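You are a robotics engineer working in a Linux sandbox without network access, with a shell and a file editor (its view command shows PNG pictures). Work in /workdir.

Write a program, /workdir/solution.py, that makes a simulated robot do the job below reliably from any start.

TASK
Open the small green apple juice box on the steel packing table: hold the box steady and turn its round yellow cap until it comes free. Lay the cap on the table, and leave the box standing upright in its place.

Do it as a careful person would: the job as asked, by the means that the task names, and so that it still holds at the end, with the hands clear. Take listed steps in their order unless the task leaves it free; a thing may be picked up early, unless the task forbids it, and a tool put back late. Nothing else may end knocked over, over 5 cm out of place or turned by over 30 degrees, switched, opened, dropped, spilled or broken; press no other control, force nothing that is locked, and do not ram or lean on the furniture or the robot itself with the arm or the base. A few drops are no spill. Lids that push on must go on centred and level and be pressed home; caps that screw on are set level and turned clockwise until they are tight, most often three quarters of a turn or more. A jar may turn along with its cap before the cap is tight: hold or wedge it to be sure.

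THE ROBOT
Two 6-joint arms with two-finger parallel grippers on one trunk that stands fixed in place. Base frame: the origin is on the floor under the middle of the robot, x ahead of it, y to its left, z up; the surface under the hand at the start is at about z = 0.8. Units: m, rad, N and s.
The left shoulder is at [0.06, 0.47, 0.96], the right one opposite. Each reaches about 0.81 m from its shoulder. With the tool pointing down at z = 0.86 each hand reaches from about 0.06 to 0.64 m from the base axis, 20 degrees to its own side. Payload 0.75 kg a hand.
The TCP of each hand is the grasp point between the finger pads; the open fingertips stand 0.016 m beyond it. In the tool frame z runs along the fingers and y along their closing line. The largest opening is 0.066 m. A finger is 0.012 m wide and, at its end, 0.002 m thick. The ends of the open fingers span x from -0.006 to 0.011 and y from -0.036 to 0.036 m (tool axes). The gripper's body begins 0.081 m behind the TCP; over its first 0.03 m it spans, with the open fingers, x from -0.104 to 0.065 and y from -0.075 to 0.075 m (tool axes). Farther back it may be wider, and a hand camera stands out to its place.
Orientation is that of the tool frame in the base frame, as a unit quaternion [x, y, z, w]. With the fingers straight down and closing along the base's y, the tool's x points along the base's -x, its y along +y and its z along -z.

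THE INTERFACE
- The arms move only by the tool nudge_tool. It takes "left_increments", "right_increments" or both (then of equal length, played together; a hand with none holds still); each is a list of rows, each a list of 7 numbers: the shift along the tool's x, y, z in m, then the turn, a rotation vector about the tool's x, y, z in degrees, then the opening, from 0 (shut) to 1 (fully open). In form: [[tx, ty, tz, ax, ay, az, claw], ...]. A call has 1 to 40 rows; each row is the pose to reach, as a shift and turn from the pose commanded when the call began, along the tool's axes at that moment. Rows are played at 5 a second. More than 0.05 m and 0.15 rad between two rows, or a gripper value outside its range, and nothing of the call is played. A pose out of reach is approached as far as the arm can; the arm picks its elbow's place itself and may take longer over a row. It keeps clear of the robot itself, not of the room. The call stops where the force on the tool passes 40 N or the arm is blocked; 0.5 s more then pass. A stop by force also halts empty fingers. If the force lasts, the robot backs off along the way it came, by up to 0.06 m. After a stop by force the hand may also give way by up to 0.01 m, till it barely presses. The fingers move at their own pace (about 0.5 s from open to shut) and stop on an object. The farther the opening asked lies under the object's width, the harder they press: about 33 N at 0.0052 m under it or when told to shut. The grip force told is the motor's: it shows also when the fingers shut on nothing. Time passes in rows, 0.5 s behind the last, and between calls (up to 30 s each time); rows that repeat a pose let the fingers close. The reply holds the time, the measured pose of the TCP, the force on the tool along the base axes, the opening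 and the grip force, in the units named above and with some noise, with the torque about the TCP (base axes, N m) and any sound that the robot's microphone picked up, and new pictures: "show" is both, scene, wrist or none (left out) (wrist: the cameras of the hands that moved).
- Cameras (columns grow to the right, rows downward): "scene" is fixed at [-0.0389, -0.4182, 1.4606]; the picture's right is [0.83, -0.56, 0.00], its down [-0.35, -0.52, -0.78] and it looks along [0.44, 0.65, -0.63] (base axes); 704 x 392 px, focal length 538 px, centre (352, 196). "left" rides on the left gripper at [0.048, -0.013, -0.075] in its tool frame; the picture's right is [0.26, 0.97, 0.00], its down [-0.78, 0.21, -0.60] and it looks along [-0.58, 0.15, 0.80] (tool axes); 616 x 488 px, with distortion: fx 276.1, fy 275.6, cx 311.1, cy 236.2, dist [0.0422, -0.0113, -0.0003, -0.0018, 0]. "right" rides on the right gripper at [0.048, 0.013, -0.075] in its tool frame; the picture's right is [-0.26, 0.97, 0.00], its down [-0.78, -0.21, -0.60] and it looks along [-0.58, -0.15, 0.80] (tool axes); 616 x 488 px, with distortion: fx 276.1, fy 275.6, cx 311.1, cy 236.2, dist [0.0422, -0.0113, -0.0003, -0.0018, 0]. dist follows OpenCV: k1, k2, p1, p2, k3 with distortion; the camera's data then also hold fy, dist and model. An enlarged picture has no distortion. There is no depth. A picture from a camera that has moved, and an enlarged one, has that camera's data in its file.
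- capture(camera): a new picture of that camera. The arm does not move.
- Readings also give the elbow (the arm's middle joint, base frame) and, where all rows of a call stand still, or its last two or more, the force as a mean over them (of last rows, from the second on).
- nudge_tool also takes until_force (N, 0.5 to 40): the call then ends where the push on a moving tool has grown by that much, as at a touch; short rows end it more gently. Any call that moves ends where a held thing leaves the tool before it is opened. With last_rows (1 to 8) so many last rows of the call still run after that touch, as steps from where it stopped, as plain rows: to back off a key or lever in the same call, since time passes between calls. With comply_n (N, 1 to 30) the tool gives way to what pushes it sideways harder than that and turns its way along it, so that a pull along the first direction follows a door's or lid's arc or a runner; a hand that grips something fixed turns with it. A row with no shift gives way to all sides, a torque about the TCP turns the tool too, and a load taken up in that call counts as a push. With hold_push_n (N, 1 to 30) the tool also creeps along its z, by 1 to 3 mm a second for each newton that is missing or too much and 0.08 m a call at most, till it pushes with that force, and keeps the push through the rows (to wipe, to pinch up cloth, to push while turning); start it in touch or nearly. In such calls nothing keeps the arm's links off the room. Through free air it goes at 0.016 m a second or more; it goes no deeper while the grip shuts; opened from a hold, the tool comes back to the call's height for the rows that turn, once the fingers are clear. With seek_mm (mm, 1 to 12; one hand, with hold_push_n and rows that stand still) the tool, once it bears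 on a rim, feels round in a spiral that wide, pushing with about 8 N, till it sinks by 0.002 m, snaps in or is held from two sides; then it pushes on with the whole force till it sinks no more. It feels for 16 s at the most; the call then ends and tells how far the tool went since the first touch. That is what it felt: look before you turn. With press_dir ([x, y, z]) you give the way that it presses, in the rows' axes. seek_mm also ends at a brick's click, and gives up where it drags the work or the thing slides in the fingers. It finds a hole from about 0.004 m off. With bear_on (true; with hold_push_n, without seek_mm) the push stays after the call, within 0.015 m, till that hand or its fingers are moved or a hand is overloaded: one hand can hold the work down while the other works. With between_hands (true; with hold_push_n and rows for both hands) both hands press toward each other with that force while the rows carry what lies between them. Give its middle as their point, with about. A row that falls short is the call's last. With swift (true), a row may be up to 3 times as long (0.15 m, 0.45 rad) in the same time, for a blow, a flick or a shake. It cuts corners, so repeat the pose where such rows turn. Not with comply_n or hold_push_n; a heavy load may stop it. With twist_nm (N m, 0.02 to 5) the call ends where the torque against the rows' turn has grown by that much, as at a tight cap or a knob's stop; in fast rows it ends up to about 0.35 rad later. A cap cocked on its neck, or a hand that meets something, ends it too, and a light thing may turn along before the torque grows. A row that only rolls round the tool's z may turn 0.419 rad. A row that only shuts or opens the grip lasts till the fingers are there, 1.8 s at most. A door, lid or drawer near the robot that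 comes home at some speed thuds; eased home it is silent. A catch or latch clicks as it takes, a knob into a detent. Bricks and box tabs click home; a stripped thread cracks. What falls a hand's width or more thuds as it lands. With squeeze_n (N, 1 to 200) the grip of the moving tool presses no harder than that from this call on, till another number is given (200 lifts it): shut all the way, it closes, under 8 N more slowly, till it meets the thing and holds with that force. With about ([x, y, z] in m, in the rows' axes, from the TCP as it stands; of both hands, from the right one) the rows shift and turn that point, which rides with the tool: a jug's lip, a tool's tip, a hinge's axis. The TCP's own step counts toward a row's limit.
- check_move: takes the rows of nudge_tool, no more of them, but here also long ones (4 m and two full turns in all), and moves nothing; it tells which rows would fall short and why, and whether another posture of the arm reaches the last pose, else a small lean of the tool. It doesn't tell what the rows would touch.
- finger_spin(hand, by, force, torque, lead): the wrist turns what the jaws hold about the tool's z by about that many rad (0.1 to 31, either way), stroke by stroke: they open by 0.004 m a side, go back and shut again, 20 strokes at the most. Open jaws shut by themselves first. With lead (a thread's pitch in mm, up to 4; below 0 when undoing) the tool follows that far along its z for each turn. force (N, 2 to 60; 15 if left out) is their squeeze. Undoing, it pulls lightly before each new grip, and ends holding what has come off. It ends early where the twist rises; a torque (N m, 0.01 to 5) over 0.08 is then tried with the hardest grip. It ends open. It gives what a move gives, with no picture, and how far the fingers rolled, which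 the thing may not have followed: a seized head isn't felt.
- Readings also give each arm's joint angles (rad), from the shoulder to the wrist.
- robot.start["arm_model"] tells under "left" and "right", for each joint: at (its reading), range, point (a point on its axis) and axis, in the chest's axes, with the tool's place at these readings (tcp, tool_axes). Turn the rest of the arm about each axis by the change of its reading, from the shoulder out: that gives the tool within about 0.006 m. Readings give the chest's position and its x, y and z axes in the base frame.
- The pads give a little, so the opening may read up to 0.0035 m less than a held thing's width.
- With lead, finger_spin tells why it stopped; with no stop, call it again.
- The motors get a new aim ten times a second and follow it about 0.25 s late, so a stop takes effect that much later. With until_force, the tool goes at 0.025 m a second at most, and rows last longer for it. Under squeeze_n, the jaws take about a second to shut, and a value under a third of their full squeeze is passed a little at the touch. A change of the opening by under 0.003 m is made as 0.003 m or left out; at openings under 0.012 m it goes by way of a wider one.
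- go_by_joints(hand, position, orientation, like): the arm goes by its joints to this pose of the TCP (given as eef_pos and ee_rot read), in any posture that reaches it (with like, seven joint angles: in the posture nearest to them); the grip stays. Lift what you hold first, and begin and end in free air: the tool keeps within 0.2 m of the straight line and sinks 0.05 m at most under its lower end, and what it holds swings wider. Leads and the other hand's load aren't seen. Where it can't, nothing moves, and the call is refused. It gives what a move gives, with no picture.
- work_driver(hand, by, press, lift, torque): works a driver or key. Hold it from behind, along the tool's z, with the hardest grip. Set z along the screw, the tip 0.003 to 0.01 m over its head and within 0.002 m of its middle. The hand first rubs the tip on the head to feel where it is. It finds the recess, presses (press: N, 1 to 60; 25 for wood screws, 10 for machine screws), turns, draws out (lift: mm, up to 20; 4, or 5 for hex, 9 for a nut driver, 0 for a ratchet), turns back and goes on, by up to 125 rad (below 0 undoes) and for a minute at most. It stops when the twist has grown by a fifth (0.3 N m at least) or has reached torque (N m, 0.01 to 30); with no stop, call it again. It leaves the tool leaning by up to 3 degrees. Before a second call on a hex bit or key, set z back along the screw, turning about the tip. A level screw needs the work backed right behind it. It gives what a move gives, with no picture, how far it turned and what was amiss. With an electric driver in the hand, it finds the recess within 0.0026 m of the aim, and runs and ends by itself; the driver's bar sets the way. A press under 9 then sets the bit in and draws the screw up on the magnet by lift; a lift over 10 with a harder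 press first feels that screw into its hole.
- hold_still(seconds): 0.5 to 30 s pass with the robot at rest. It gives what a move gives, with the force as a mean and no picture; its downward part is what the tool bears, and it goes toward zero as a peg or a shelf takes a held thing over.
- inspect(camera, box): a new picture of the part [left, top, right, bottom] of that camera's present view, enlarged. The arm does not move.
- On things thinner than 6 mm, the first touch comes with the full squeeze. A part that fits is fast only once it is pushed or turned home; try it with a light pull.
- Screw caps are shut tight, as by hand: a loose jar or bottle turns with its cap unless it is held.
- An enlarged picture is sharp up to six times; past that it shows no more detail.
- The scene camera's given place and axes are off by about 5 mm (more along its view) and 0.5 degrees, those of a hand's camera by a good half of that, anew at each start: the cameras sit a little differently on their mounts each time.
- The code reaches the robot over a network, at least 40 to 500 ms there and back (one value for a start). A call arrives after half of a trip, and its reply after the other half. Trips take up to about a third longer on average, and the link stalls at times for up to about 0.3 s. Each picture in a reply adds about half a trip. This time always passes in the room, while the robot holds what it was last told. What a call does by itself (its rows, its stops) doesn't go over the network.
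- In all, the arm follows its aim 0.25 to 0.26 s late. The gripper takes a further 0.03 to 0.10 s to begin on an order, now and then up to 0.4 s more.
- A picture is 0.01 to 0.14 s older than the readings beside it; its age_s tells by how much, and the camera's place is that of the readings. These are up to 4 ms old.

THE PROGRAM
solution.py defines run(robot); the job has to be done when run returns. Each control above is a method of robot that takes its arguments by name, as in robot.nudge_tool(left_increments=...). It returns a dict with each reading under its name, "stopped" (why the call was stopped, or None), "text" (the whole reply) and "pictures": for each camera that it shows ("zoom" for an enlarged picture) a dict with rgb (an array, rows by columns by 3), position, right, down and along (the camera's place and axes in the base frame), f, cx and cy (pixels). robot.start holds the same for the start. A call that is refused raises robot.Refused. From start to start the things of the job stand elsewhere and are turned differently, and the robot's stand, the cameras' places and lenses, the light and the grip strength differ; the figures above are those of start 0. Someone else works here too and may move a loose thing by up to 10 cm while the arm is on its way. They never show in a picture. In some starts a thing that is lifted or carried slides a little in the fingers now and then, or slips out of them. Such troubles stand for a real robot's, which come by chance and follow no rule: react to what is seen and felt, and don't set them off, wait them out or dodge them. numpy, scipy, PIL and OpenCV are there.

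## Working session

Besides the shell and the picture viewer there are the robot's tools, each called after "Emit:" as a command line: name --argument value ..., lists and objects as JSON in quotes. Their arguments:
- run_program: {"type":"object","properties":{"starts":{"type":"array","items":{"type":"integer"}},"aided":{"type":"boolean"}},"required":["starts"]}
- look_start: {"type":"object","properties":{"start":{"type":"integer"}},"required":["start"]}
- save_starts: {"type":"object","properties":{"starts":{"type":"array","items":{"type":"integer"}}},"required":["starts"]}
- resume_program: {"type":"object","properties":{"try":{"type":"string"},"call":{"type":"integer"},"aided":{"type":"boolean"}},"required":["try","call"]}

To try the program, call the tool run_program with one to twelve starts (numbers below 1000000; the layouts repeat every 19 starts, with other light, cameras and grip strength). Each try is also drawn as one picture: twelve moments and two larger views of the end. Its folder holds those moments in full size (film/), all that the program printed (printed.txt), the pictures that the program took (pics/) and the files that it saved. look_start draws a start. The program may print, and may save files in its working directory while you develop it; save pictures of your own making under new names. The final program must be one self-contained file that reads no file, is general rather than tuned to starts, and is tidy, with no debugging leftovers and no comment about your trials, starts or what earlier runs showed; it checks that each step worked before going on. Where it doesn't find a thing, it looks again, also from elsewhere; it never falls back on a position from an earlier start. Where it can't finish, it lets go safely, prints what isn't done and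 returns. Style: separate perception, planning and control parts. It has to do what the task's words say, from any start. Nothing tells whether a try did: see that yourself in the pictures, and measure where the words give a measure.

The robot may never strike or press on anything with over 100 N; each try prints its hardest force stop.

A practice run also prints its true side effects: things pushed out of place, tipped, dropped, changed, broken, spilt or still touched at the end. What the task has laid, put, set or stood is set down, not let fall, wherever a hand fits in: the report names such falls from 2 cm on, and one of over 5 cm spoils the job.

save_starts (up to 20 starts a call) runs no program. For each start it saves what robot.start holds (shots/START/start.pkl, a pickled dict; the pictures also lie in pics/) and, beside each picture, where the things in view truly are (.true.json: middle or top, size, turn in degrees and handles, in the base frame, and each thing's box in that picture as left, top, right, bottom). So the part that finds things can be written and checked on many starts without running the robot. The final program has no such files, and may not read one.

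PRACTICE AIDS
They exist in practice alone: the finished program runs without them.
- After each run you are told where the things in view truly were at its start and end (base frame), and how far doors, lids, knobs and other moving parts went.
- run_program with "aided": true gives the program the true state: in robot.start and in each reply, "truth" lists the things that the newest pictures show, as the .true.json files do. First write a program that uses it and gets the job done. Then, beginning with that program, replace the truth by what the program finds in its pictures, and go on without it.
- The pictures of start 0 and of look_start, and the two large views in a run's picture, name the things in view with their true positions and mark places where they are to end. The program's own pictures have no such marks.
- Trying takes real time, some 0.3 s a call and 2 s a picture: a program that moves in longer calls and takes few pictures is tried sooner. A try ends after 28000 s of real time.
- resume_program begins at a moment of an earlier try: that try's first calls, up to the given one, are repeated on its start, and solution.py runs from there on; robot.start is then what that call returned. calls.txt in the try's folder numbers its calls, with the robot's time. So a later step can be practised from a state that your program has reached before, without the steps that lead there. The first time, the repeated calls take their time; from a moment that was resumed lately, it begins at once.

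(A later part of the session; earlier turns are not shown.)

View /workdir/runs/050_start600041/film.png

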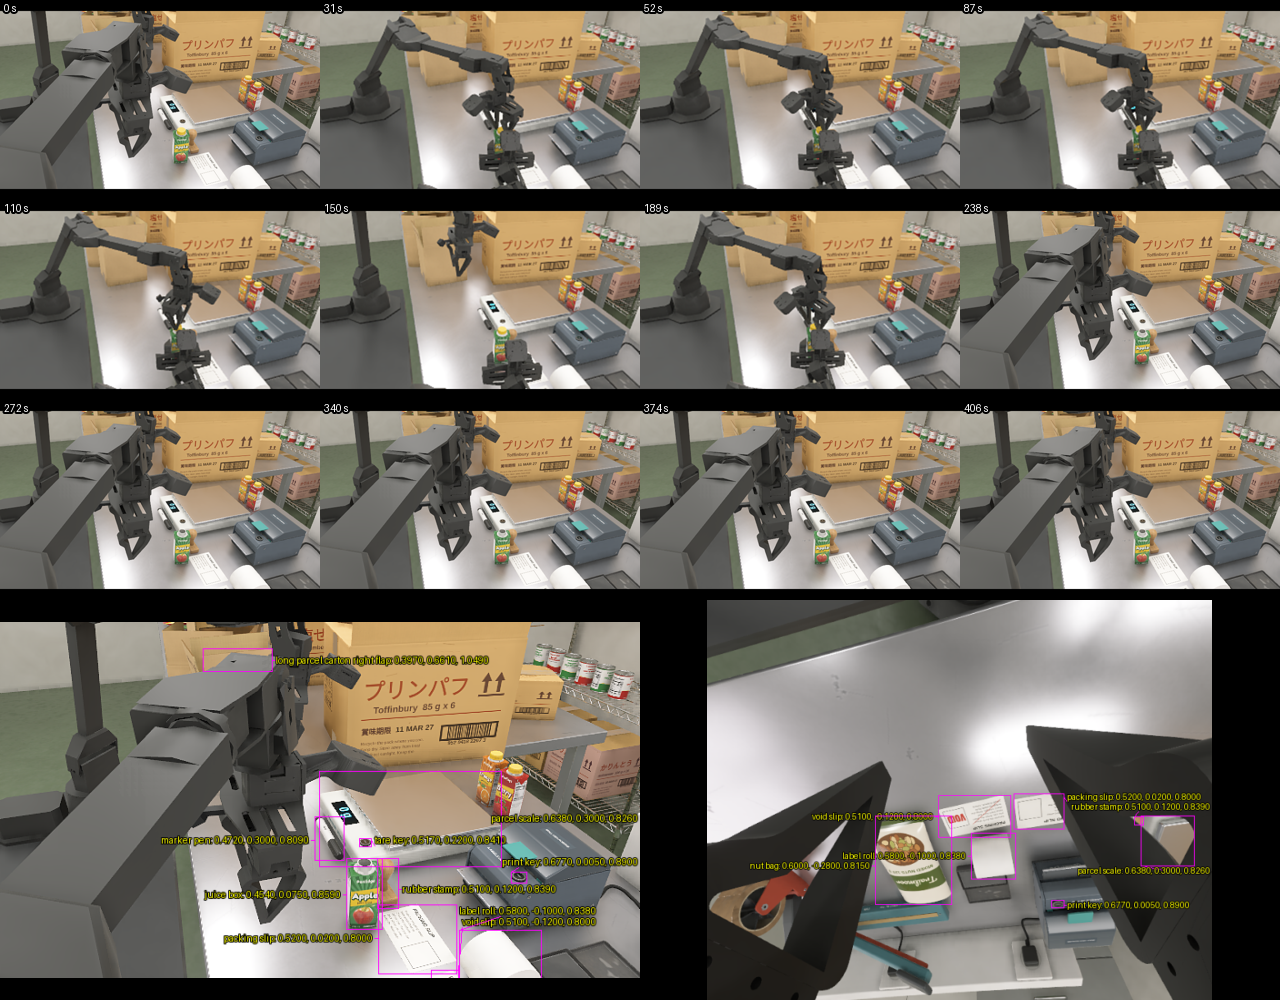

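```bash
cd /workdir; sed -n 1,305p runs/050_start600041/debug.txt | cut -c1-200
```

```text
Note: fault drop_carry:1.0
      TRUTH juice box [0.453, 0.08, 0.859] yaw -12.0 tilt 0 lid [0.453, 0.08, 0.916] yaw -12.0 tilt 0
mount left [ 3.6  2.5 -2. ]
mount right [-0.6  3.4 -3.4]
search scene capped True #2: mid [456.7  86.1 880. ] yaw 170.6 lean [ 0.  -0.1] match 0.94 
Plan(holder='right', turner='left', heading=np.float64(1.4061394315127487), shift=array([-0.,  0., -0.]))
   #3 t4.9 go_by r n0  p[432.1 -66.  987.8] F[2.5 3.6 3.9] M[-0.12, 0.0, -0.42] w66.0 g0 q6 1.05 
search scene capped True #5: mid [456.5  85.2 880. ] yaw 91.3 lean [ 0. -0.] match 0.87 
   #6 t7.2 nudge r n3  p[431.9 -68.5 931.4] F[3.4 3.  6.3] M[-0.38, -0.07, -0.2] w66.0 g0 q6 0.84 
track right #7: mid [441.4  89.2 869.1] yaw 172.9 lean [1.  3.1] match 0.91 moved [-15.2   3.1 -10.9] deg [-3.1  1.1  2.3]
   #8 t9.2 nudge r n4  p[430.   -3.5 885.3] F[-10.6 -11.6   5. ] M[0.21, 0.01, 0.36] w66.0 g0 q6 0.76 
track right #9: mid [443.1  89.  873. ] yaw 171.3 lean [1.5 3.2] match 0.91 moved [ 1.7 -0.2  4. ] deg [-0.1  0.4 -1.6]
   #10 t10.7 nudge r n2  p[433.9  32.4 873. ] F[-10.8 -12.6   5.4] M[0.21, -0.01, 0.27] w66.0 g0 q6 0.69 
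track right #11: mid [444.1  89.2 875.1] yaw 168.4 lean [1.5 3.2] match 0.90 moved [1.  0.2 2.1] deg [-0.1 -0.1 -2.9]
   #12 t12.6 nudge r n4  p[442.5  83.9 862. ] F[-11.4 -14.7   7.2] M[0.28, -0.06, 0.3] w66.0 g0 q6 0.64 
   #13 t13.7 nudge r n1  p[443.4  83.9 865.4] F[-13.2 -11.4   7.4] M[-0.33, 0.05, -0.29] w66.0 g0 q6 0.64 
box in hand [-0.4  0.5  4.8]
   #14 t14.5 nudge r n1  p[444.4  83.3 865.4] F[-4.1 -5.4  1.9] M[0.29, -0.04, 0.27] w66.0 g0 q6 0.65 
   #15 t16.6 nudge r n3 {'squeeze_n': 20} p[444.4  83.7 866.1] F[-3.5 -3.1  0.6] M[0.11, 0.0, 0.03] w46.2 g20 q6 0.64 
      TRUTH juice box [0.454, 0.08, 0.859] yaw -13.0 tilt 0 lid [0.454, 0.079, 0.916] yaw -13.0 tilt 0
   #16 t17.4 nudge r n1  p[445.   85.3 865.7] F[-12.7 -13.1  11.6] M[-0.49, 0.04, -0.13] w46.2 g20 q6 0.62 
      TRUTH juice box [0.455, 0.081, 0.859] yaw -13.0 tilt 0 lid [0.455, 0.081, 0.916] yaw -13.0 tilt 0
   #18 t18.9 nudge l n2  p[ 359.5  214.3 1064. ] F[ 3.6 -2.5  3.7] M[0.06, 0.11, 0.02] w46.0 g0 q6 0.70 
   #19 t20.7 nudge l n6  p[ 402.   142.2 1028.5] F[-15.8  15.5  -9.3] M[-0.25, -0.35, 0.02] w46.0 g0 q6 -0.01 
      TRUTH juice box [0.455, 0.082, 0.859] yaw -13.0 tilt 0 lid [0.455, 0.082, 0.916] yaw -13.0 tilt 0
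      TRUTH juice box [0.455, 0.082, 0.859] yaw -13.0 tilt 0 lid [0.456, 0.082, 0.916] yaw -13.0 tilt 0
track left #20: mid [459.3  71.7 890.8] yaw 169.9 lean [ 0.3 -0.8] match 0.98 moved [  2.7 -14.4  10.8] deg [ 0.8  0.3 -0.7]
   #21 t25.1 nudge l n16  p[457.4  73.  986.1] F[-12.3  12.8  -3.7] M[-0.31, -0.24, -0.02] w46.0 g0 q6 -1.93 left hand out of reach, approached as far as the arm can: row 16 (row 16: the arm is stretc
      TRUTH juice box [0.456, 0.082, 0.859] yaw -13.0 tilt 0 lid [0.456, 0.082, 0.916] yaw -13.0 tilt 0
top left #23: mid [476.9  48.7 917.2] yaw 169.3 lean [-6.7  7.5] match 0.99 moved [ 17.6 -23.   26.3] deg [-8.3 -7.1 -1. ]
   #24 t27.5 nudge l n2  p[460.9  62.9 944.3] F[ 25.3 -24.8   3.9] M[0.26, 0.11, 0.02] w46.0 g0 q6 -2.00 
   #25 t28.4 nudge l n1  p[465.5  61.6 957.8] F[ 26.4 -25.4   5.2] M[0.19, 0.34, -0.01] w46.0 g0 q6 -2.00 
   #26 t29.2 nudge l n1  p[466.5  57.8 970.5] F[-8.6  8.7 -8.5] M[-0.24, -0.35, -0.02] w46.0 g0 q6 -2.00 
top left #28: mid [457.6  64.7 882.5] yaw 169.5 lean [-2.7  4.5] match 1.00 moved [-19.3  16.  -34.7] deg [3.  4.1 0.4]
   #29 t31.1 nudge l n3  p[449.6  71.5 923.7] F[ 22.1 -19.7   1.6] M[0.24, 0.31, 0.04] w46.0 g0 q6 -2.00 
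   #30 t32.0 nudge l n1  p[449.2  73.  933. ] F[-4.6  3.8 -8.8] M[-0.34, -0.24, 0.01] w46.0 g0 q6 -2.00 
   #31 t32.8 nudge l n1  p[449.2  71.2 929.9] F[ 18.7 -19.3   2.6] M[0.35, 0.25, 0.0] w46.0 g0 q6 -2.00 
   #32 t33.7 nudge l n1  p[451.2  71.3 931.9] F[-9.2  7.2 -6.3] M[-0.15, -0.03, 0.02] w46.0 g0 q6 -2.00 
   #33 t34.5 nudge l n1  p[450.5  71.5 930.8] F[ 3.3 -3.4 -1.3] M[-0.23, -0.34, -0.03] w46.0 g0 q6 -2.00 
   #34 t35.6 nudge l n1  p[447.3  74.3 930.1] F[ 4.2 -3.5 -0.2] M[-0.21, -0.09, -0.06] w46.0 g0 q6 -2.00 
   #35 t36.6 nudge l n2  p[447.1  74.3 930. ] F[ 7.4 -7.4  2.4] M[-0.14, 0.03, -0.03] w46.0 g0 q6 -2.00 
   #36 t37.5 nudge l n1  p[448.9  70.1 936.8] F[-14.1  13.8  -4.3] M[0.3, 0.11, 0.04] w46.0 g0 q6 -2.00 
top left #38: mid [456.   67.  883.3] yaw 169.4 lean [-2.8  4.9] match 1.00 moved [-4.1  4.1  0.4] deg [2.6 4.  0.3]
   #39 t39.0 nudge l n1  p[449.8  74.2 927.1] F[ 18.7 -21.6   2.4] M[0.27, 0.39, 0.04] w46.0 g0 q6 -2.00 
   #40 t39.8 nudge l n1  p[455.1  68.8 939.7] F[-7.5  8.6 -7. ] M[-0.24, -0.37, -0.01] w46.0 g0 q6 -2.00 
   #41 t40.8 nudge l n1  p[448.3  74.8 928.8] F[ 10.1 -10.9  -1.6] M[-0.3, -0.3, 0.01] w46.0 g0 q6 -2.01 
   #42 t41.6 nudge l n1  p[451.1  74.7 934.6] F[-9.4  8.9 -7.3] M[-0.27, -0.18, -0.02] w46.0 g0 q6 -2.00 
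   #43 t42.5 nudge l n1  p[448.2  74.9 930.5] F[ 7.5 -8.2  1. ] M[-0.07, -0.15, -0.04] w46.0 g0 q6 -2.00 
   #44 t43.4 nudge l n1  p[444.7  79.2 930.2] F[-11.7  12.2  -5.5] M[-0.33, -0.25, -0.01] w46.0 g0 q6 -2.00 
   #45 t44.4 nudge l n2  p[444.5  79.4 931.1] F[-13.5  12.9  -6.1] M[-0.29, -0.3, 0.03] w46.0 g0 q6 -2.00 
   #46 t45.3 nudge l n1  p[449.   74.5 940.3] F[-15.6  16.4  -4.2] M[0.06, 0.15, 0.05] w46.0 g0 q6 -2.00 
top left #48: mid [456.4  66.7 883.2] yaw 169.6 lean [-2.9  4.7] match 1.00 moved [-2.   1.3 -0.4] deg [2.7 3.9 0.4]
   #49 t46.8 nudge l n1  p[448.9  73.7 934.6] F[ 5.9 -6.7  6.4] M[0.4, 0.19, 0.0] w46.0 g0 q6 -2.00 
   #50 t47.6 nudge l n1  p[446.3  77.7 925.1] F[ 4.4 -3.3  2.3] M[-0.14, -0.05, -0.03] w46.0 g0 q6 -2.00 
   #51 t48.5 nudge l n1  p[448.3  74.7 930.1] F[-13.8  14.9  -5.2] M[0.0, -0.16, 0.03] w46.0 g0 q6 -2.00 
   #52 t49.3 nudge l n1  p[448.3  74.3 930.5] F[-11.9  12.3  -4.1] M[0.01, -0.06, 0.0] w46.0 g0 q6 -2.00 
   #53 t50.2 nudge l n1  p[450.3  73.8 930.8] F[ 8.8 -9.1  3.3] M[0.25, 0.4, 0.04] w46.0 g0 q6 -2.00 
   #54 t51.6 nudge l n3 {'squeeze_n': 35} p[449.3  73.2 931.1] F[-6.9  7.6 -0.1] M[-0.4, -0.35, -0.01] w26.2 g33 q6 -2.00 
      TRUTH juice box [0.454, 0.083, 0.859] yaw -13.0 tilt 1 lid [0.454, 0.084, 0.916] yaw -13.0 tilt 1
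cap in hand [ 3.   3.4 13.3]
   #55 t52.5 nudge l n1  p[448.2  73.8 931.2] F[ 19.2 -19.7   6. ] M[-0.46, -0.49, 0.01] w26.2 g33 q6 -2.00 
      TRUTH juice box [0.453, 0.084, 0.859] yaw -12.0 tilt 1 lid [0.453, 0.084, 0.916] yaw -12.0 tilt 0
   #56 t56.5 nudge l n17  p[446.7  77.2 932.4] F[-8.6  9.   0.1] M[-0.4, -0.6, -0.03] w26.1 g33 q6 0.08 
      TRUTH juice box [0.449, 0.086, 0.859] yaw -12.0 tilt 2 lid [0.45, 0.088, 0.918] yaw 108.0 tilt 2
   #57 t57.3 nudge l n1  p[443.9  79.2 932.4] F[-3.9  4.6 -0.9] M[-0.64, -0.48, 0.03] w26.1 g33 q6 0.09 
      TRUTH juice box [0.447, 0.088, 0.86] yaw -12.0 tilt 2 lid [0.447, 0.09, 0.918] yaw 108.0 tilt 2
   #58 t58.6 nudge l n2  p[441.6  81.  931.8] F[-6.   6.1 -3.7] M[-0.42, -0.21, -0.04] w46.0 g0 q6 0.08 
      TRUTH juice box [0.454, 0.083, 0.859] yaw -12.0 tilt 2 lid [0.454, 0.085, 0.918] yaw 107.0 tilt 2
   #59 t62.4 nudge l n16  p[447.3  75.2 935.8] F[-10.4   9.2  -3.9] M[0.16, 0.03, 0.0] w46.0 g0 q6 -2.00 
top left #61: mid [454.4  68.9 883.6] yaw 169.4 lean [-2.7  5.9] match 1.00 moved [-4.4  3.9 -0. ] deg [1.6 4.1 0.2]
   #62 t63.9 nudge l n1  p[446.2  77.4 929.9] F[ 2.5 -4.7  2.3] M[-0.27, -0.27, 0.03] w46.0 g0 q6 -2.00 
   #63 t64.7 nudge l n1  p[447.8  78.4 927.9] F[ 19.1 -19.7   0.9] M[0.3, 0.32, 0.03] w46.0 g0 q6 -2.00 
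      TRUTH juice box [0.454, 0.083, 0.859] yaw -12.0 tilt 2 lid [0.455, 0.085, 0.918] yaw 107.0 tilt 2
   #64 t65.5 nudge l n1  p[446.4  75.8 932.9] F[-1.8  2.4 -9. ] M[-0.29, -0.43, -0.04] w46.0 g0 q6 -2.00 
   #65 t66.4 nudge l n1  p[449.2  73.5 941.4] F[-8.4  8.2 -8.9] M[-0.29, -0.4, 0.03] w46.0 g0 q6 -2.00 
   #66 t67.3 nudge l n1  p[446.5  76.4 934. ] F[ 13.4 -14.5   5.4] M[0.37, 0.21, -0.03] w46.0 g0 q6 -2.00 
   #67 t68.1 nudge l n1  p[442.2  81.3 932.7] F[-9.6 10.1 -5.4] M[-0.28, -0.35, -0.04] w46.0 g0 q6 -2.00 
   #68 t69.2 nudge l n2  p[442.2  81.2 933. ] F[-7.6  9.3 -4.8] M[-0.28, -0.33, -0.02] w46.0 g0 q6 -2.00 
   #69 t70.0 nudge l n1  p[444.6  78.6 936.6] F[-3.2  4.4 -0.9] M[0.26, 0.36, -0.03] w46.0 g0 q6 -2.00 
   #70 t70.9 nudge l n1  p[446.3  77.  938.5] F[-13.4  14.4  -4.6] M[-0.15, -0.09, 0.01] w46.0 g0 q6 -2.00 
top left #72: mid [454.6  68.4 883.9] yaw 169.5 lean [-2.5  6.1] match 1.00 moved [-2.2  0.5 -0. ] deg [1.4 4.2 0.2]
   #73 t72.4 nudge l n1  p[446.4  77.8 931.2] F[ 4.7 -6.8  2.9] M[0.0, 0.03, 0.04] w46.0 g0 q6 -2.00 
   #74 t73.2 nudge l n1  p[446.5  78.  931.3] F[-11.8  12.1  -4.6] M[0.22, 0.33, -0.03] w46.0 g0 q6 -2.00 
   #75 t74.1 nudge l n1  p[447.3  77.4 931.9] F[-12.9  14.   -2.8] M[0.32, 0.39, -0.01] w46.0 g0 q6 -2.00 
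   #76 t74.9 nudge l n1  p[448.1  76.3 934. ] F[-16.4  15.   -4.7] M[0.0, -0.16, 0.01] w46.0 g0 q6 -2.00 
   #77 t75.8 nudge l n1  p[446.4  77.6 928.9] F[ 9.2 -9.6  5.8] M[0.35, 0.24, 0.01] w46.0 g0 q6 -2.00 
   #78 t76.6 nudge l n1  p[443.7  81.2 927.7] F[ 8.  -6.3 -0.1] M[-0.35, -0.27, 0.01] w46.0 g0 q6 -2.00 
   #79 t77.6 nudge l n2  p[443.5  81.3 927.6] F[ 8.  -7.8 -0.2] M[-0.32, -0.21, -0.04] w46.0 g0 q6 -2.00 
   #80 t78.5 nudge l n1  p[445.2  78.7 933.5] F[-7.3  7.3 -5. ] M[0.37, 0.24, -0.05] w46.0 g0 q6 -2.00 
   #81 t79.3 nudge l n1  p[447.1  77.5 936.6] F[-11.3  11.1  -5. ] M[0.01, 0.13, -0.08] w46.0 g0 q6 -2.00 
top left #83: mid [454.7  68.7 883.8] yaw 169.5 lean [-2.6  5.7] match 1.00 moved [-2.5  1.1 -0.4] deg [1.7 4.2 0.3]
   #84 t80.8 nudge l n1  p[446.2  77.4 930.5] F[ 11.  -10.3   3.6] M[0.39, 0.25, -0.05] w46.0 g0 q6 -2.00 
   #85 t81.7 nudge l n1  p[448.   77.7 931.7] F[-14.   13.7  -6.4] M[-0.4, -0.29, -0.01] w46.0 g0 q6 -2.00 
   #86 t82.5 nudge l n1  p[448.2  77.4 932.2] F[-14.2  13.9  -5. ] M[-0.07, -0.16, -0.02] w46.0 g0 q6 -2.00 
   #87 t83.4 nudge l n1  p[446.6  75.7 932.5] F[-8.8  9.1 -2.3] M[0.11, -0.01, -0.01] w46.0 g0 q6 -2.00 
      TRUTH juice box [0.454, 0.083, 0.859] yaw -13.0 tilt 2 lid [0.455, 0.085, 0.918] yaw 107.0 tilt 2
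   #88 t84.2 nudge l n1  p[449.2  76.5 934.6] F[-17.4  18.4  -6.4] M[-0.36, -0.23, -0.03] w46.0 g0 q6 -2.00 
   #89 t85.7 nudge l n3 {'squeeze_n': 35} p[449.4  75.9 935.5] F[-12.2  11.5  -0.4] M[-0.05, 0.04, 0.02] w26.2 g33 q6 -2.00 
      TRUTH juice box [0.454, 0.083, 0.86] yaw -12.0 tilt 3 lid [0.454, 0.086, 0.918] yaw 107.0 tilt 3
cap in hand [ 1.2  2.3 15.7]
   #90 t86.7 nudge l n1  p[448.2  76.5 935.3] F[ 6.2 -4.8  0.3] M[-0.59, -0.59, -0.03] w26.2 g33 q6 -2.00 
      TRUTH juice box [0.452, 0.084, 0.86] yaw -12.0 tilt 3 lid [0.453, 0.087, 0.918] yaw 108.0 tilt 3
   #91 t90.8 nudge l n17  p[446.2  78.4 936.8] F[ 9.7 -8.2  3.5] M[0.25, 0.08, -0.11] w26.2 g33 q6 0.08 
      TRUTH juice box [0.45, 0.085, 0.86] yaw -12.0 tilt 3 lid [0.45, 0.089, 0.919] yaw -133.0 tilt 3
   #92 t91.6 nudge l n1  p[443.7  80.4 936.6] F[-6.5  7.3 -7.8] M[-0.68, -0.35, 0.03] w26.2 g33 q6 0.09 
      TRUTH juice box [0.447, 0.087, 0.86] yaw -12.0 tilt 3 lid [0.447, 0.091, 0.919] yaw -133.0 tilt 3
   #93 t92.9 nudge l n2  p[441.9  81.9 937.9] F[-12.4  13.3  -5.2] M[-0.32, -0.29, 0.02] w46.2 g0 q6 0.09 
      TRUTH juice box [0.454, 0.082, 0.86] yaw -12.0 tilt 3 lid [0.455, 0.086, 0.919] yaw -134.0 tilt 3
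   #94 t96.9 nudge l n17  p[444.8  77.8 935.9] F[-14.3  12.3  -6.5] M[-0.26, -0.35, 0.0] w46.2 g0 q6 -2.00 
   #95 t97.8 nudge l n1  p[448.   78.2 939.6] F[-13.1  13.1  -5.5] M[-0.07, 0.1, 0.03] w46.2 g0 q6 -2.01 
top left #97: mid [455.2  69.1 883.9] yaw 169.4 lean [-2.5  6.8] match 1.00 moved [-2.   1.5 -0.2] deg [0.6 4.3 0.1]
   #98 t99.3 nudge l n1  p[447.8  78.1 932.5] F[ 10.3 -10.4   5.3] M[0.39, 0.24, -0.07] w46.2 g0 q6 -2.00 
   #99 t100.2 nudge l n1  p[448.4  76.6 937.1] F[-17.   15.5  -5.8] M[-0.25, -0.36, 0.02] w46.2 g0 q6 -2.00 
   #100 t101.0 nudge l n1  p[446.5  78.6 929.6] F[  9.7 -10.5   4.8] M[0.35, 0.24, -0.02] w46.2 g0 q6 -2.01 
   #101 t101.9 nudge l n1  p[448.9  78.4 933.9] F[-15.1  14.8  -5.4] M[-0.36, -0.26, 0.03] w46.2 g0 q6 -2.00 
   #102 t102.8 nudge l n1  p[449.   77.2 935.8] F[-4.6  4.4 -0.2] M[0.27, 0.11, -0.01] w46.2 g0 q6 -2.00 
   #103 t104.2 nudge l n3 {'squeeze_n': 35} p[448.5  76.  936. ] F[-7.6  7.5 -0.7] M[0.12, -0.14, 0.03] w26.0 g33 q6 -2.00 
      TRUTH juice box [0.454, 0.083, 0.86] yaw -12.0 tilt 4 lid [0.455, 0.086, 0.919] yaw -134.0 tilt 4
cap in hand [ 3.1  1.7 14.9]
   #104 t105.3 nudge l n1  p[447.9  76.2 936. ] F[ 11.6 -11.4   2.1] M[-0.33, -0.57, 0.09] w26.0 g33 q6 -2.01 
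      TRUTH juice box [0.454, 0.083, 0.86] yaw -12.0 tilt 4 lid [0.454, 0.087, 0.919] yaw -134.0 tilt 4
   #105 t109.3 nudge l n17  p[446.7  78.9 938.7] F[ 3.3 -2.   1.3] M[0.16, -0.04, -0.05] w26.0 g32 q6 0.07 
      TRUTH juice box [0.449, 0.086, 0.86] yaw -12.0 tilt 4 lid [0.448, 0.09, 0.922] yaw -14.0 tilt 6
   #106 t110.2 nudge l n1  p[444.3  80.9 938.8] F[-9.7 11.9 -9.1] M[-0.5, -0.35, 0.05] w26.0 g33 q6 0.08 
      TRUTH juice box [0.447, 0.087, 0.86] yaw -11.0 tilt 4 lid [0.446, 0.093, 0.922] yaw -14.0 tilt 5
   #107 t111.4 nudge l n2  p[442.5  82.  940.5] F[-12.1  13.4  -6.6] M[-0.34, -0.26, 0.01] w31.0 g0 q6 0.07 
      TRUTH juice box [0.454, 0.083, 0.86] yaw -12.0 tilt 4 lid [0.455, 0.087, 0.92] yaw -18.0 tilt 4
   #108 t112.3 nudge l n1  p[439.9  84.1 935.2] F[ 11.9 -11.1   4.4] M[0.39, 0.25, 0.01] w31.0 g0 q6 0.07 
      TRUTH juice box [0.454, 0.082, 0.86] yaw -12.0 tilt 4 lid [0.455, 0.087, 0.92] yaw -18.0 tilt 4
   #109 t113.2 nudge l n1  p[439.   84.7 934.3] F[ 8.1 -7.2  2.8] M[-0.19, -0.09, -0.02] w31.0 g0 q6 0.07 
   #110 t114.1 nudge l n1  p[438.8  84.9 933.9] F[10.3 -9.3  3.7] M[-0.09, -0.07, 0.02] w31.0 g0 q6 0.07 
   #111 t114.9 nudge l n1  p[439.6  86.  933.8] F[ 8.6 -6.8  4.1] M[0.05, 0.1, -0.05] w31.0 g0 q6 0.07 
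   #112 t115.8 nudge l n1  p[438.2  84.1 933.3] F[ 10.7 -11.1   5.6] M[0.38, 0.3, 0.0] w31.0 g0 q6 0.07 
   #113 t119.0 nudge l n3 {'squeeze_n': 12} p[438.2  85.1 932.8] F[ 5.5 -3.8  3.2] M[0.31, 0.28, -0.03] w0.0 g12 q6 0.07 
      TRUTH juice box [0.456, 0.082, 0.86] yaw -13.0 tilt 3 lid [0.457, 0.085, 0.92] yaw -4.0 tilt 3
   #114 t119.8 nudge l n1  p[432.9  87.6 932.6] F[-4.2  4.5 -2.4] M[-0.39, -0.22, 0.02] w0.0 g13 q6 0.08 
      TRUTH juice box [0.456, 0.082, 0.86] yaw -13.0 tilt 3 lid [0.456, 0.085, 0.92] yaw -3.0 tilt 3
   #115 t121.1 nudge l n2  p[432.6  87.7 932.6] F[ 9.1 -9.1  3.1] M[0.26, 0.12, -0.02] w45.6 g0 q6 0.07 
   #116 t122.1 nudge l n2  p[428.4  91.9 966.1] F[-14.7  14.7  -7. ] M[-0.35, -0.28, 0.0] w45.6 g0 q6 0.08 
   #117 t124.4 nudge l n8  p[ 361.2  213.6 1073.3] F[ 13.5 -13.2   6.6] M[-0.23, -0.39, -0.03] w45.6 g0 q6 0.70 
   #118 t125.6 nudge l n2  p[ 360.1  215.8 1072.8] F[ 9.1 -7.7  0.5] M[-0.34, -0.33, -0.02] w65.5 g0 q6 0.71 
   #119 t126.5 nudge r n1  p[445.8  86.3 866.5] F[-2.8 -5.1 -2.4] M[-0.17, -0.01, -0.03] w46.2 g20 q6 0.62 
   #120 t127.7 nudge r n2  p[444.8  86.8 867.6] F[-6.1 -3.9 -1.7] M[-0.34, 0.08, -0.33] w66.0 g0 q6 0.63 
      TRUTH juice box [0.455, 0.079, 0.859] yaw -13.0 tilt 0 lid [0.455, 0.079, 0.919] yaw -3.0 tilt 0
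   #121 t129.2 nudge r n4  p[435.3  35.7 887.5] F[12.4 11.3 -9.7] M[0.29, 0.06, 0.08] w66.0 g0 q6 0.71 
< truncated lines 146-158 >
...-0.42, -0.08, -0.22] w66.0 g0 q6 0.73 
track right #136: mid [444.1  85.7 873.9] yaw 170.5 lean [0.8 0.1] match 0.90 moved [1.1 0.3 3.7] deg [ 2.5 -0.4 -1.7]
   #137 t150.2 nudge r n2  p[435.   31.3 870.9] F[-11.  -10.3   7.1] M[-0.38, -0.02, -0.14] w66.0 g0 q6 0.62 
track right #138: mid [444.9  87.2 875.3] yaw 168.1 lean [1.1 1.3] match 0.90 moved [0.7 1.5 1.3] deg [-1.2  0.3 -2.4]
   #139 t152.1 nudge r n4  p[444.1  82.3 863.5] F[-12.2 -14.4   6.9] M[0.28, -0.07, 0.34] w66.0 g0 q6 0.60 
box in hand [-2.4  0.5  4.4]
   #140 t153.0 nudge r n1  p[443.7  83.1 863. ] F[-8.2 -8.4  3.2] M[-0.37, -0.01, -0.15] w66.0 g0 q6 0.61 
   #141 t155.0 nudge r n3 {'squeeze_n': 20} p[444.5  83.2 863.6] F[-7.5 -8.8  1.9] M[0.01, 0.1, -0.07] w46.4 g19 q6 0.61 
      TRUTH juice box [0.455, 0.079, 0.859] yaw -13.0 tilt 0 lid [0.454, 0.079, 0.919] yaw -3.0 tilt 0
   #142 t156.3 nudge r n3  p[426.8 101.3 863.7] F[ -9.1 -11.8   1.3] M[0.26, -0.08, 0.29] w46.4 g19 q6 0.57 
      TRUTH juice box [0.437, 0.098, 0.859] yaw -13.0 tilt 0 lid [0.437, 0.098, 0.919] yaw -4.0 tilt 0
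   #143 t157.1 nudge r n1  p[427.3 101.6 863.5] F[-11.3 -13.2  11.4] M[-0.46, 0.13, -0.14] w46.4 g20 q6 0.55 
      TRUTH juice box [0.438, 0.098, 0.859] yaw -13.0 tilt 0 lid [0.438, 0.098, 0.919] yaw -4.0 tilt 0
   #145 t159.4 nudge l n2  p[ 358.1  217.7 1076.2] F[-0.7 -0.1 -4.3] M[-0.23, -0.18, 0.0] w47.5 g0 q6 0.71 
   #146 t161.2 nudge l n6  p[ 377.2  162.1 1024.9] F[-13.6  13.   -7.1] M[0.37, 0.25, -0.01] w47.5 g0 q6 0.00 
      TRUTH juice box [0.438, 0.098, 0.859] yaw -13.0 tilt 0 lid [0.438, 0.099, 0.919] yaw -4.0 tilt 0
track left #147: mid [441.3  89.9 892.4] yaw 169.4 lean [ 0.7 -1.4] match 0.97 moved [  0.4 -13.5  12.4] deg [ 1.4  0.7 -0.7]
   #148 t164.0 nudge l n8  p[405.8 127.6 995.2] F[-18.5  19.   -8. ] M[-0.25, -0.08, -0.02] w47.5 g0 q6 -0.99 
      TRUTH juice box [0.439, 0.099, 0.859] yaw -13.0 tilt 0 lid [0.438, 0.099, 0.919] yaw -4.0 tilt 0
   #149 t166.2 nudge l n8  p[434.4  92.8 975.9] F[-21.9  23.8  -9.3] M[-0.19, -0.37, 0.0] w47.5 g0 q6 -2.00 
   #150 t167.1 nudge l n1  p[437.3  89.4 979. ] F[-18.6  17.9  -6.5] M[0.37, 0.22, 0.03] w47.5 g0 q6 -2.00 
top left #152: mid [444.1  83.9 883.5] yaw 170.0 lean [-7.   1.6] match 0.99 moved [ 2.7 -6.  -8.9] deg [-3.1 -7.8  0.5]
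   #153 t168.8 nudge l n2  p[434.3  86.4 938.9] F[ 18.6 -19.9   2.5] M[0.1, 0.2, 0.02] w47.5 g0 q6 -1.96 
top left #155: mid [439.6  83.5 882.7] yaw 168.8 lean [-4.4  4.2] match 1.00 moved [-4.4 -0.4 -0.8] deg [-2.4  2.6 -1.5]
   #156 t170.3 nudge l n1  p[428.4  92.9 928.7] F[ 19.5 -19.8   2.6] M[0.19, 0.3, 0.01] w47.5 g0 q6 -1.95 
   #157 t171.1 nudge l n1  p[429.9  89.  936. ] F[-4.3  5.4 -7.7] M[-0.12, -0.19, 0.0] w47.5 g0 q6 -1.96 
      TRUTH juice box [0.439, 0.099, 0.859] yaw -13.0 tilt 0 lid [0.439, 0.099, 0.919] yaw -4.0 tilt 0
   #158 t172.1 nudge l n1  p[430.6  91.  930.9] F[ 15.  -17.7   2.6] M[0.21, 0.24, 0.04] w47.5 g0 q6 -1.95 
   #159 t173.1 nudge l n1  p[432.1  86.7 938.9] F[-6.9  6.2 -6. ] M[-0.08, -0.21, -0.03] w47.5 g0 q6 -1.96 
   #160 t174.0 nudge l n1  p[431.1  89.5 935.1] F[ 11.7 -12.5   2.9] M[0.01, 0.18, 0.0] w47.5 g0 q6 -1.95 
   #161 t174.8 nudge l n1  p[427.8  94.3 933.8] F[ 5.3 -5.8  0.8] M[-0.39, -0.24, -0.02] w47.5 g0 q6 -1.95 
   #162 t175.9 nudge l n2  p[427.4  95.  933.7] F[ 2.6 -1.8 -1. ] M[-0.35, -0.32, -0.03] w47.5 g0 q6 -1.95 
   #163 t176.7 nudge l n1  p[428.1  92.5 934.4] F[-6.1  6.1 -3. ] M[0.41, 0.22, -0.01] w47.5 g0 q6 -1.95 
   #164 t177.6 nudge l n1  p[428.7  91.  936. ] F[-7.7  9.1 -3. ] M[0.36, 0.25, 0.05] w47.5 g0 q6 -1.96 
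   #165 t178.4 nudge l n1  p[429.7  91.7 936.1] F[-6.   8.  -2.4] M[0.08, 0.22, -0.03] w47.5 g0 q6 -1.95 
   #166 t179.3 nudge l n1  p[429.9  90.  936.4] F[ 3.6 -4.2  1.6] M[0.4, 0.25, -0.01] w47.5 g0 q6 -1.95 
top left #168: mid [439.6  83.6 882.7] yaw 168.7 lean [-4.1  4.2] match 1.00 moved [-1.7 -1.5 -0.1] deg [-2.4  2.9 -1.6]
   #169 t180.8 nudge l n1  p[428.4  92.7 927.9] F[ 7.9 -9.2  2.9] M[0.11, 0.25, -0.01] w47.5 g0 q6 -1.95 
   #170 t181.6 nudge l n1  p[431.  89. 934.] F[-13.8  15.3  -6.2] M[-0.26, -0.34, -0.02] w47.5 g0 q6 -1.95 
   #171 t182.4 nudge l n1  p[430.8  87.9 935.2] F[-15.   15.9  -4.3] M[-0.17, -0.22, -0.03] w47.5 g0 q6 -1.96 
   #172 t183.4 nudge l n1  p[430.2  91.1 929.2] F[-0.1 -0.6 -0.1] M[-0.22, -0.08, -0.03] w47.5 g0 q6 -1.96 
   #173 t184.2 nudge l n1  p[431.1  88.3 935.8] F[-12.4  14.4  -2.9] M[0.11, 0.0, -0.02] w47.5 g0 q6 -1.96 
   #174 t185.2 nudge l n1  p[428.5  92.3 936.2] F[-6.8  7.6 -4.2] M[-0.34, -0.29, -0.04] w47.5 g0 q6 -1.95 
   #175 t186.2 nudge l n2  p[428.2  92.6 936.4] F[-9.3  9.9 -5.6] M[-0.29, -0.32, 0.0] w47.5 g0 q6 -1.95 
   #176 t187.1 nudge l n1  p[430.7  90.5 939.4] F[-9.8 12.  -4.4] M[0.2, 0.31, 0.06] w47.5 g0 q6 -1.95 
top left #178: mid [439.8  83.5 882.6] yaw 168.8 lean [-4.   4.4] match 1.00 moved [-1.6 -1.7 -0.2] deg [-2.6  2.9 -1.6]
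   #179 t188.5 nudge l n1  p[430.6  89.9 931.6] F[  9.  -10.9   4. ] M[0.38, 0.22, 0.0] w47.5 g0 q6 -1.95 
   #180 t189.5 nudge l n1  p[433.7  89.8 935.2] F[-4.4  5.7 -1.8] M[0.06, 0.18, 0.0] w47.5 g0 q6 -1.95 
   #181 t190.3 nudge l n1  p[431.   90.1 931.6] F[ 10.2 -10.8   4.9] M[0.4, 0.21, 0.04] w47.5 g0 q6 -1.96 
   #182 t191.2 nudge l n1  p[430.9  90.2 931.6] F[-9.4 10.9 -5. ] M[0.01, 0.1, -0.03] w47.5 g0 q6 -1.96 
   #183 t192.0 nudge l n1  p[432.8  88.5 935.8] F[-13.3  15.5  -5.8] M[-0.41, -0.21, -0.06] w47.5 g0 q6 -1.96 
   #184 t193.5 nudge l n3 {'squeeze_n': 35} p[432.8  87.7 936.6] F[-5.4  7.5  0.6] M[-0.08, 0.06, -0.01] w26.0 g32 q6 -1.95 
      TRUTH juice box [0.439, 0.099, 0.859] yaw -13.0 tilt 0 lid [0.439, 0.1, 0.919] yaw -6.0 tilt 0
cap in hand [ 1.7  1.8 16.1]
   #185 t194.3 nudge l n1  p[429.8  90.2 936.9] F[-6.3  5.9 -5.6] M[-0.41, -0.45, -0.05] w26.0 g33 q6 -1.95 
      TRUTH juice box [0.437, 0.101, 0.859] yaw -13.0 tilt 1 lid [0.436, 0.103, 0.92] yaw -6.0 tilt 1
   #186 t195.4 nudge l n2  p[428.1  91.3 937. ] F[  7.9 -10.    1.8] M[0.41, 0.21, 0.02] w31.0 g0 q6 -1.95 
      TRUTH juice box [0.437, 0.101, 0.859] yaw -13.0 tilt 1 lid [0.437, 0.102, 0.919] yaw -8.0 tilt 1
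   #187 t196.2 nudge l n1  p[426.   91.9 930.8] F[ 17.8 -22.6   7.6] M[0.17, 0.34, 0.02] w31.9 g3 q6 -1.95 
      TRUTH juice box [0.436, 0.101, 0.859] yaw -13.0 tilt 2 lid [0.436, 0.103, 0.92] yaw -8.0 tilt 2
   #188 t197.1 nudge l n1  p[425.4  92.4 930.6] F[ 1.  -1.7 -2.2] M[-0.48, -0.4, 0.0] w31.9 g3 q6 -1.95 
      TRUTH juice box [0.436, 0.101, 0.86] yaw -13.0 tilt 2 lid [0.435, 0.103, 0.92] yaw -8.0 tilt 2
   #189 t197.9 nudge l n1  p[425.   92.8 930.8] F[-2.8 -0.1 -2.7] M[-0.34, -0.1, 0.04] w31.6 g2 q6 -1.96 
      TRUTH juice box [0.436, 0.102, 0.86] yaw -13.0 tilt 2 lid [0.435, 0.104, 0.92] yaw -9.0 tilt 1
   #190 t198.8 nudge l n1  p[425.9  92.6 930.9] F[  7.1 -11.7   4.5] M[0.28, 0.33, -0.02] w31.3 g1 q6 -1.94 
      TRUTH juice box [0.436, 0.102, 0.86] yaw -13.0 tilt 2 lid [0.436, 0.104, 0.92] yaw -6.0 tilt 1
   #191 t199.6 nudge l n1  p[426.1  92.8 930.8] F[ 0.7 -4.2 -0.2] M[-0.25, 0.0, 0.01] w31.3 g2 q6 -1.95 
      TRUTH juice box [0.436, 0.102, 0.86] yaw -13.0 tilt 2 lid [0.436, 0.104, 0.92] yaw -7.0 tilt 1
   #192 t201.4 nudge l n3 {'squeeze_n': 12} p[425.7  92.3 930.9] F[ 3.3 -5.8  1.3] M[-0.13, 0.02, -0.01] w26.6 g10 q6 -1.96 
      TRUTH juice box [0.435, 0.102, 0.86] yaw -13.0 tilt 3 lid [0.435, 0.106, 0.92] yaw -7.0 tilt 1
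   #193 t202.5 nudge l n2  p[424.2  99.8 938.4] F[-12.6  13.9  -6. ] M[-0.38, -0.24, -0.03] w26.6 g10 q6 -1.96 
      TRUTH juice box [0.435, 0.102, 0.86] yaw -13.0 tilt 5 lid [0.433, 0.113, 0.928] yaw -7.0 tilt 3
pull 7.500000000000062 -0.09999999999998899
   #194 t203.7 nudge l n3  p[421.9  97.  950. ] F[-13.1  16.   -7. ] M[-0.3, -0.35, 0.0] w26.6 g10 q6 -1.96 
      TRUTH juice box [0.435, 0.102, 0.86] yaw -13.0 tilt 5 lid [0.43, 0.11, 0.94] yaw -7.0 tilt 3
pull 19.100000000000005 -0.09999999999998899
   #195 t204.8 nudge l n2  p[422.8  95.8 964.3] F[-18.   20.2  -6.2] M[-0.42, -0.23, 0.02] w26.6 g10 q6 -1.97 
      TRUTH juice box [0.435, 0.102, 0.86] yaw -13.0 tilt 5 lid [0.431, 0.109, 0.954] yaw -7.0 tilt 3
pull 33.4000000000001 -0.09999999999998899
top left #197: mid [438.8  89.2 883.3] yaw 168.9 lean [-6.3  5. ] match 0.99 moved [-2.8  4.   0.5] deg [-3.2  0.7 -1.6]
   #198 t208.0 nudge l n7  p[352.7 246.5 976.5] F[ 14.  -11.2   2. ] M[0.17, 0.33, 0.08] w26.6 g10 q6 -2.08 
      TRUTH juice box [0.435, 0.102, 0.86] yaw -13.0 tilt 5 lid [0.36, 0.259, 0.966] yaw -7.0 tilt 4
   #199 t208.8 nudge l n1  p[344.3 248.1 970.6] F[ 14.  -10.3   2.7] M[0.35, 0.27, -0.01] w26.6 g10 q6 -2.06 
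      TRUTH juice box [0.435, 0.102, 0.86] yaw -13.0 tilt 4 lid [0.351, 0.261, 0.961] yaw -7.0 tilt 5
   #200 t209.7 nudge l n1  p[341.8 249.5 966.2] F[ 12.5 -12.    1.7] M[0.33, 0.28, 0.02] w26.6 g10 q6 -2.07 
      TRUTH juice box [0.435, 0.102, 0.86] yaw -13.0 tilt 4 lid [0.349, 0.262, 0.956] yaw -6.0 tilt 5
   #201 t210.6 nudge l n1  p[343.1 251.7 964.8] F[ 12.5 -11.1   3.3] M[0.22, 0.42, 0.07] w26.6 g10 q6 -2.08 
      TRUTH juice box [0.435, 0.102, 0.86] yaw -13.0 tilt 4 lid [0.35, 0.265, 0.955] yaw -7.0 tilt 5
   #202 t211.4 nudge l n1  p[341.1 250.3 964. ] F[10.6 -8.1  0.6] M[0.21, 0.11, -0.03] w26.6 g10 q6 -2.07 
      TRUTH juice box [0.435, 0.102, 0.86] yaw -13.0 tilt 4 lid [0.348, 0.263, 0.954] yaw -7.0 tilt 5
   #203 t212.7 nudge l n2  p[340.3 249.6 963.7] F[ 13.8 -10.    3.6] M[0.24, 0.42, 0.03] w33.4 g0 q6 -2.06 heard: thud
      TRUTH juice box [0.435, 0.102, 0.86] yaw -13.0 tilt 4 lid [0.348, 0.263, 0.805] yaw -7.0 tilt 0
   #204 t214.1 nudge l n3 {'squeeze_n': 35} p[340.1 249.7 963.6] F[10.9 -8.5  1.9] M[0.24, 0.4, 0.04] w0.0 g26 q6 -2.06 
Note: INJECTED drop at [340.1 249.7 963.6] 0.0
   #205 t216.5 nudge l n9  p[338.1 250.5 966.6] F[-13.1   9.1  -5.1] M[-0.24, -0.38, -0.06] w0.0 g26 q6 -1.04 
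   #206 t219.0 nudge l n9  p[343.3 250.5 963. ] F[ 3.8 -3.   6.1] M[0.32, 0.27, -0.07] w0.0 g26 q6 0.00 
   #207 t220.2 nudge l n2  p[343.4 250.9 962.7] F[ 4.1 -2.6  5.4] M[0.13, 0.28, 0.01] w46.0 g0 q6 0.02 
   #208 t221.9 nudge l n5  p[ 353.2  215.9 1062.2] F[-12.8  11.   -9.7] M[-0.2, -0.36, -0.02] w46.0 g0 q6 0.72 
   #209 t223.1 nudge l n2  p[ 353.2  215.2 1063.7] F[-12.5  11.3 -10.3] M[-0.22, -0.41, 0.01] w66.0 g0 q6 0.72 
   #210 t224.6 nudge r n4  p[443.7  85.4 863.4] F[12.1 16.7 -7.9] M[-0.01, 0.06, -0.11] w46.4 g19 q6 0.61 
      TRUTH juice box [0.454, 0.082, 0.86] yaw -13.0 tilt 5 lid [0.348, 0.263, 0.805] yaw -7.0 tilt 0
   #211 t225.4 nudge r n1  p[445.   84.3 863.4] F[-11.6 -13.4   6.4] M[-0.26, -0.02, -0.02] w46.4 g20 q6 0.60 
      TRUTH juice box [0.455, 0.08, 0.86] yaw -13.0 tilt 5 lid [0.348, 0.263, 0.805] yaw -7.0 tilt 0
   #212 t227.1 nudge r n2  p[445.1  84.3 863.4] F[-0.4  0.  -0.8] M[0.2, 0.03, 0.02] w66.0 g0 q6 0.60 
      TRUTH juice box [0.454, 0.075, 0.859] yaw -13.0 tilt 0 lid [0.348, 0.263, 0.805] yaw -7.0 tilt 0
   #213 t228.7 nudge r n5  p[436.   29.9 871.9] F[ 12.  12. -11.] M[-0.33, 0.05, -0.28] w66.0 g0 q6 0.61 
   #214 t230.0 nudge r n3  p[431.7  -7.5 889.9] F[12.4 10.7 -9.8] M[0.36, 0.08, 0.17] w66.0 g0 q6 0.74 
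   #215 t231.6 nudge r n5  p[434.3 -66.1 936. ] F[12.8  8.4 -7.4] M[0.35, 0.09, 0.19] w66.0 g0 q6 0.85 
   #216 t232.9 nudge r n3  p[434.7 -66.7 989.2] F[-2.3 -1.8 -8.7] M[0.27, 0.11, 0.27] w66.0 g0 q6 1.05 
   #217 t236.5 go_by r n0  p[ 276.4  -91.5 1058.4] F[-10.5 -17.8 -10.7] M[0.28, -0.28, 0.0] w66.0 g0 q6 1.05 
search scene capped False #219: mid [458.   81.8 880. ] yaw 169.9 lean [ 0.  -0.1] match 0.93 
patches scene [] near [458.   81.8 800. ]
patches left [array([358.4, 243.3, 800. ])] near [458.   81.8 800. ]
cap [358.1 243.2 800. ] size 0.98 misfit 0.013
   #224 t241.6 nudge r n11  p[ 281.4 -360.6 1086.2] F[10.2  5.6  6. ] M[0.08, -0.42, -0.05] w66.0 g0 q6 -0.33 
   #225 t243.4 nudge l n6  p[349.9 250.7 967.5] F[ 13.  -11.8   2.7] M[0.19, 0.35, 0.03] w66.0 g0 q6 0.01 
   #226 t244.3 nudge l n1  p[349.  251.3 964.5] F[ 13.  -11.8   2.8] M[0.29, 0.29, 0.0] w66.0 g0 q6 -0.00 
   #227 t245.1 nudge l n1  p[349.2 249.  963.5] F[13.4 -8.7  1.6] M[0.25, 0.25, -0.05] w66.0 g0 q6 0.00 
   #228 t246.0 nudge l n1  p[349.  248.5 964.2] F[-12.2  10.3  -5.2] M[-0.26, -0.3, 0.01] w66.0 g0 q6 0.00 
   #229 t246.8 nudge l n1  p[351.8 246.4 963.8] F[-8.   5.2  0. ] M[0.32, 0.26, -0.09] w66.0 g0 q6 0.00 
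patches left [array([355.6, 248.7, 800. ])] near [358.1 243.2 800. ]
cap [355.6 248.8 800. ] size 0.98 misfit 0.007
   #232 t248.7 nudge l n4  p[343.5 258.1 894.1] F[ 2.1 -1.8  7.3] M[0.19, 0.35, 0.0] w66.0 g0 q6 -0.01 
   #233 t249.6 nudge l n1  p[346.5 256.  891.6] F[-11.1   9.7  -1.6] M[-0.04, 0.09, 0.0] w66.0 g0 q6 -0.01 
   #234 t250.4 nudge l n1  p[348.3 254.9 892. ] F[-9.7  8.2  0. ] M[0.24, 0.39, 0.07] w66.0 g0 q6 -0.01 
   #235 t251.2 nudge l n1  p[349.8 253.7 893.3] F[-12.    9.   -2.5] M[-0.09, -0.28, -0.01] w66.0 g0 q6 -0.01 
   #236 t252.1 nudge l n1  p[350.6 253.2 893.4] F[-10.9   9.5  -1.4] M[-0.07, -0.24, -0.03] w66.0 g0 q6 -0.01 
patches left [array([351.3, 250.9, 800. ])] near [355.6 248.8 800. ]
cap [351.5 251.1 800. ] size 0.97 misfit 0.005
   #239 t253.6 nudge l n2  p[342.6 258.4 854.3] F[ 2.2 -2.7  7.3] M[0.29, 0.28, -0.03] w66.0 g0 q6 -0.00 
   #240 t254.4 nudge l n1  p[343.1 258.6 850.8] F[ 3.6 -2.   6.7] M[0.19, 0.4, 0.0] w66.0 g0 q6 -0.00 
   #241 t255.3 nudge l n1  p[342.9 257.  850.2] F[-8.3  7.6  2.1] M[0.35, 0.29, -0.04] w66.0 g0 q6 -0.01 
   #242 t256.1 nudge l n1  p[344.9 256.1 852.2] F[-10.6   8.7  -0.3] M[-0.33, -0.29, 0.04] w66.0 g0 q6 -0.01 
   #243 t257.0 nudge l n1  p[344.9 256.1 852.3] F[-10.3   8.2  -1.2] M[-0.37, -0.36, 0.03] w66.0 g0 q6 -0.01 
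patches left [array([348.8, 252.1, 800. ])] near [351.5 251.1 800. ]
cap [348.9 252.2 800. ] size 0.97 misfit 0.008
   #246 t258.6 nudge l n2  p[345.3 256.1 852.5] F[-4.3  4.8 -0.2] M[-0.06, -0.01, 0.06] w46.0 g0 q6 0.00 
   #247 t259.7 nudge l n2  p[340.1 258.7 831.5] F[ 2.  -2.7  6.4] M[0.32, 0.31, -0.02] w46.0 g0 q6 -0.01 
   #248 t260.6 nudge l n1  p[339.4 259.6 826.8] F[ 2.9 -3.3  7.7] M[0.24, 0.41, 0.04] w46.0 g0 q6 -0.01 
   #249 t261.4 nudge l n1  p[339.7 260.  826.6] F[-11.    8.    0.6] M[-0.38, -0.34, 0.05] w46.0 g0 q6 -0.01 
   #250 t262.3 nudge l n1  p[340.1 259.3 827.2] F[-10.1   8.    2.3] M[0.09, -0.01, -0.1] w46.0 g0 q6 0.00 
   #251 t263.1 nudge l n1  p[340.6 258.1 826.9] F[-12.2   9.1   1.5] M[-0.11, -0.27, -0.03] w46.0 g0 q6 -0.01 
   #252 t265.2 nudge l n7  p[337.9 258.6 968.6] F[-0.4  2.3 -9.4] M[-0.18, -0.36, -0.03] w46.0 g0 q6 -0.01 
   #253 t267.0 nudge l n6  p[ 358.1  216.5 1059.5] F[-12.8  11.7  -9.5] M[-0.32, -0.22, -0.07] w46.0 g0 q6 0.70 
   #254 t268.2 nudge l n2  p[ 358.6  215.8 1060. ] F[-12.7  11.6  -8.9] M[-0.2, -0.35, -0.01] w66.0 g0 q6 0.70 
   #255 t271.1 nudge r n11  p[ 274.8  -93.  1060.3] F[ -8.4 -16.8 -10.7] M[0.31, -0.19, 0.02] w66.0 g0 q6 1.05 
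search scene capped False #257: mid [458.   81.8 880. ] yaw 169.8 lean [ 0.  -0.1] match 0.93 
patches scene [] near [458.   81.8 800. ]
```

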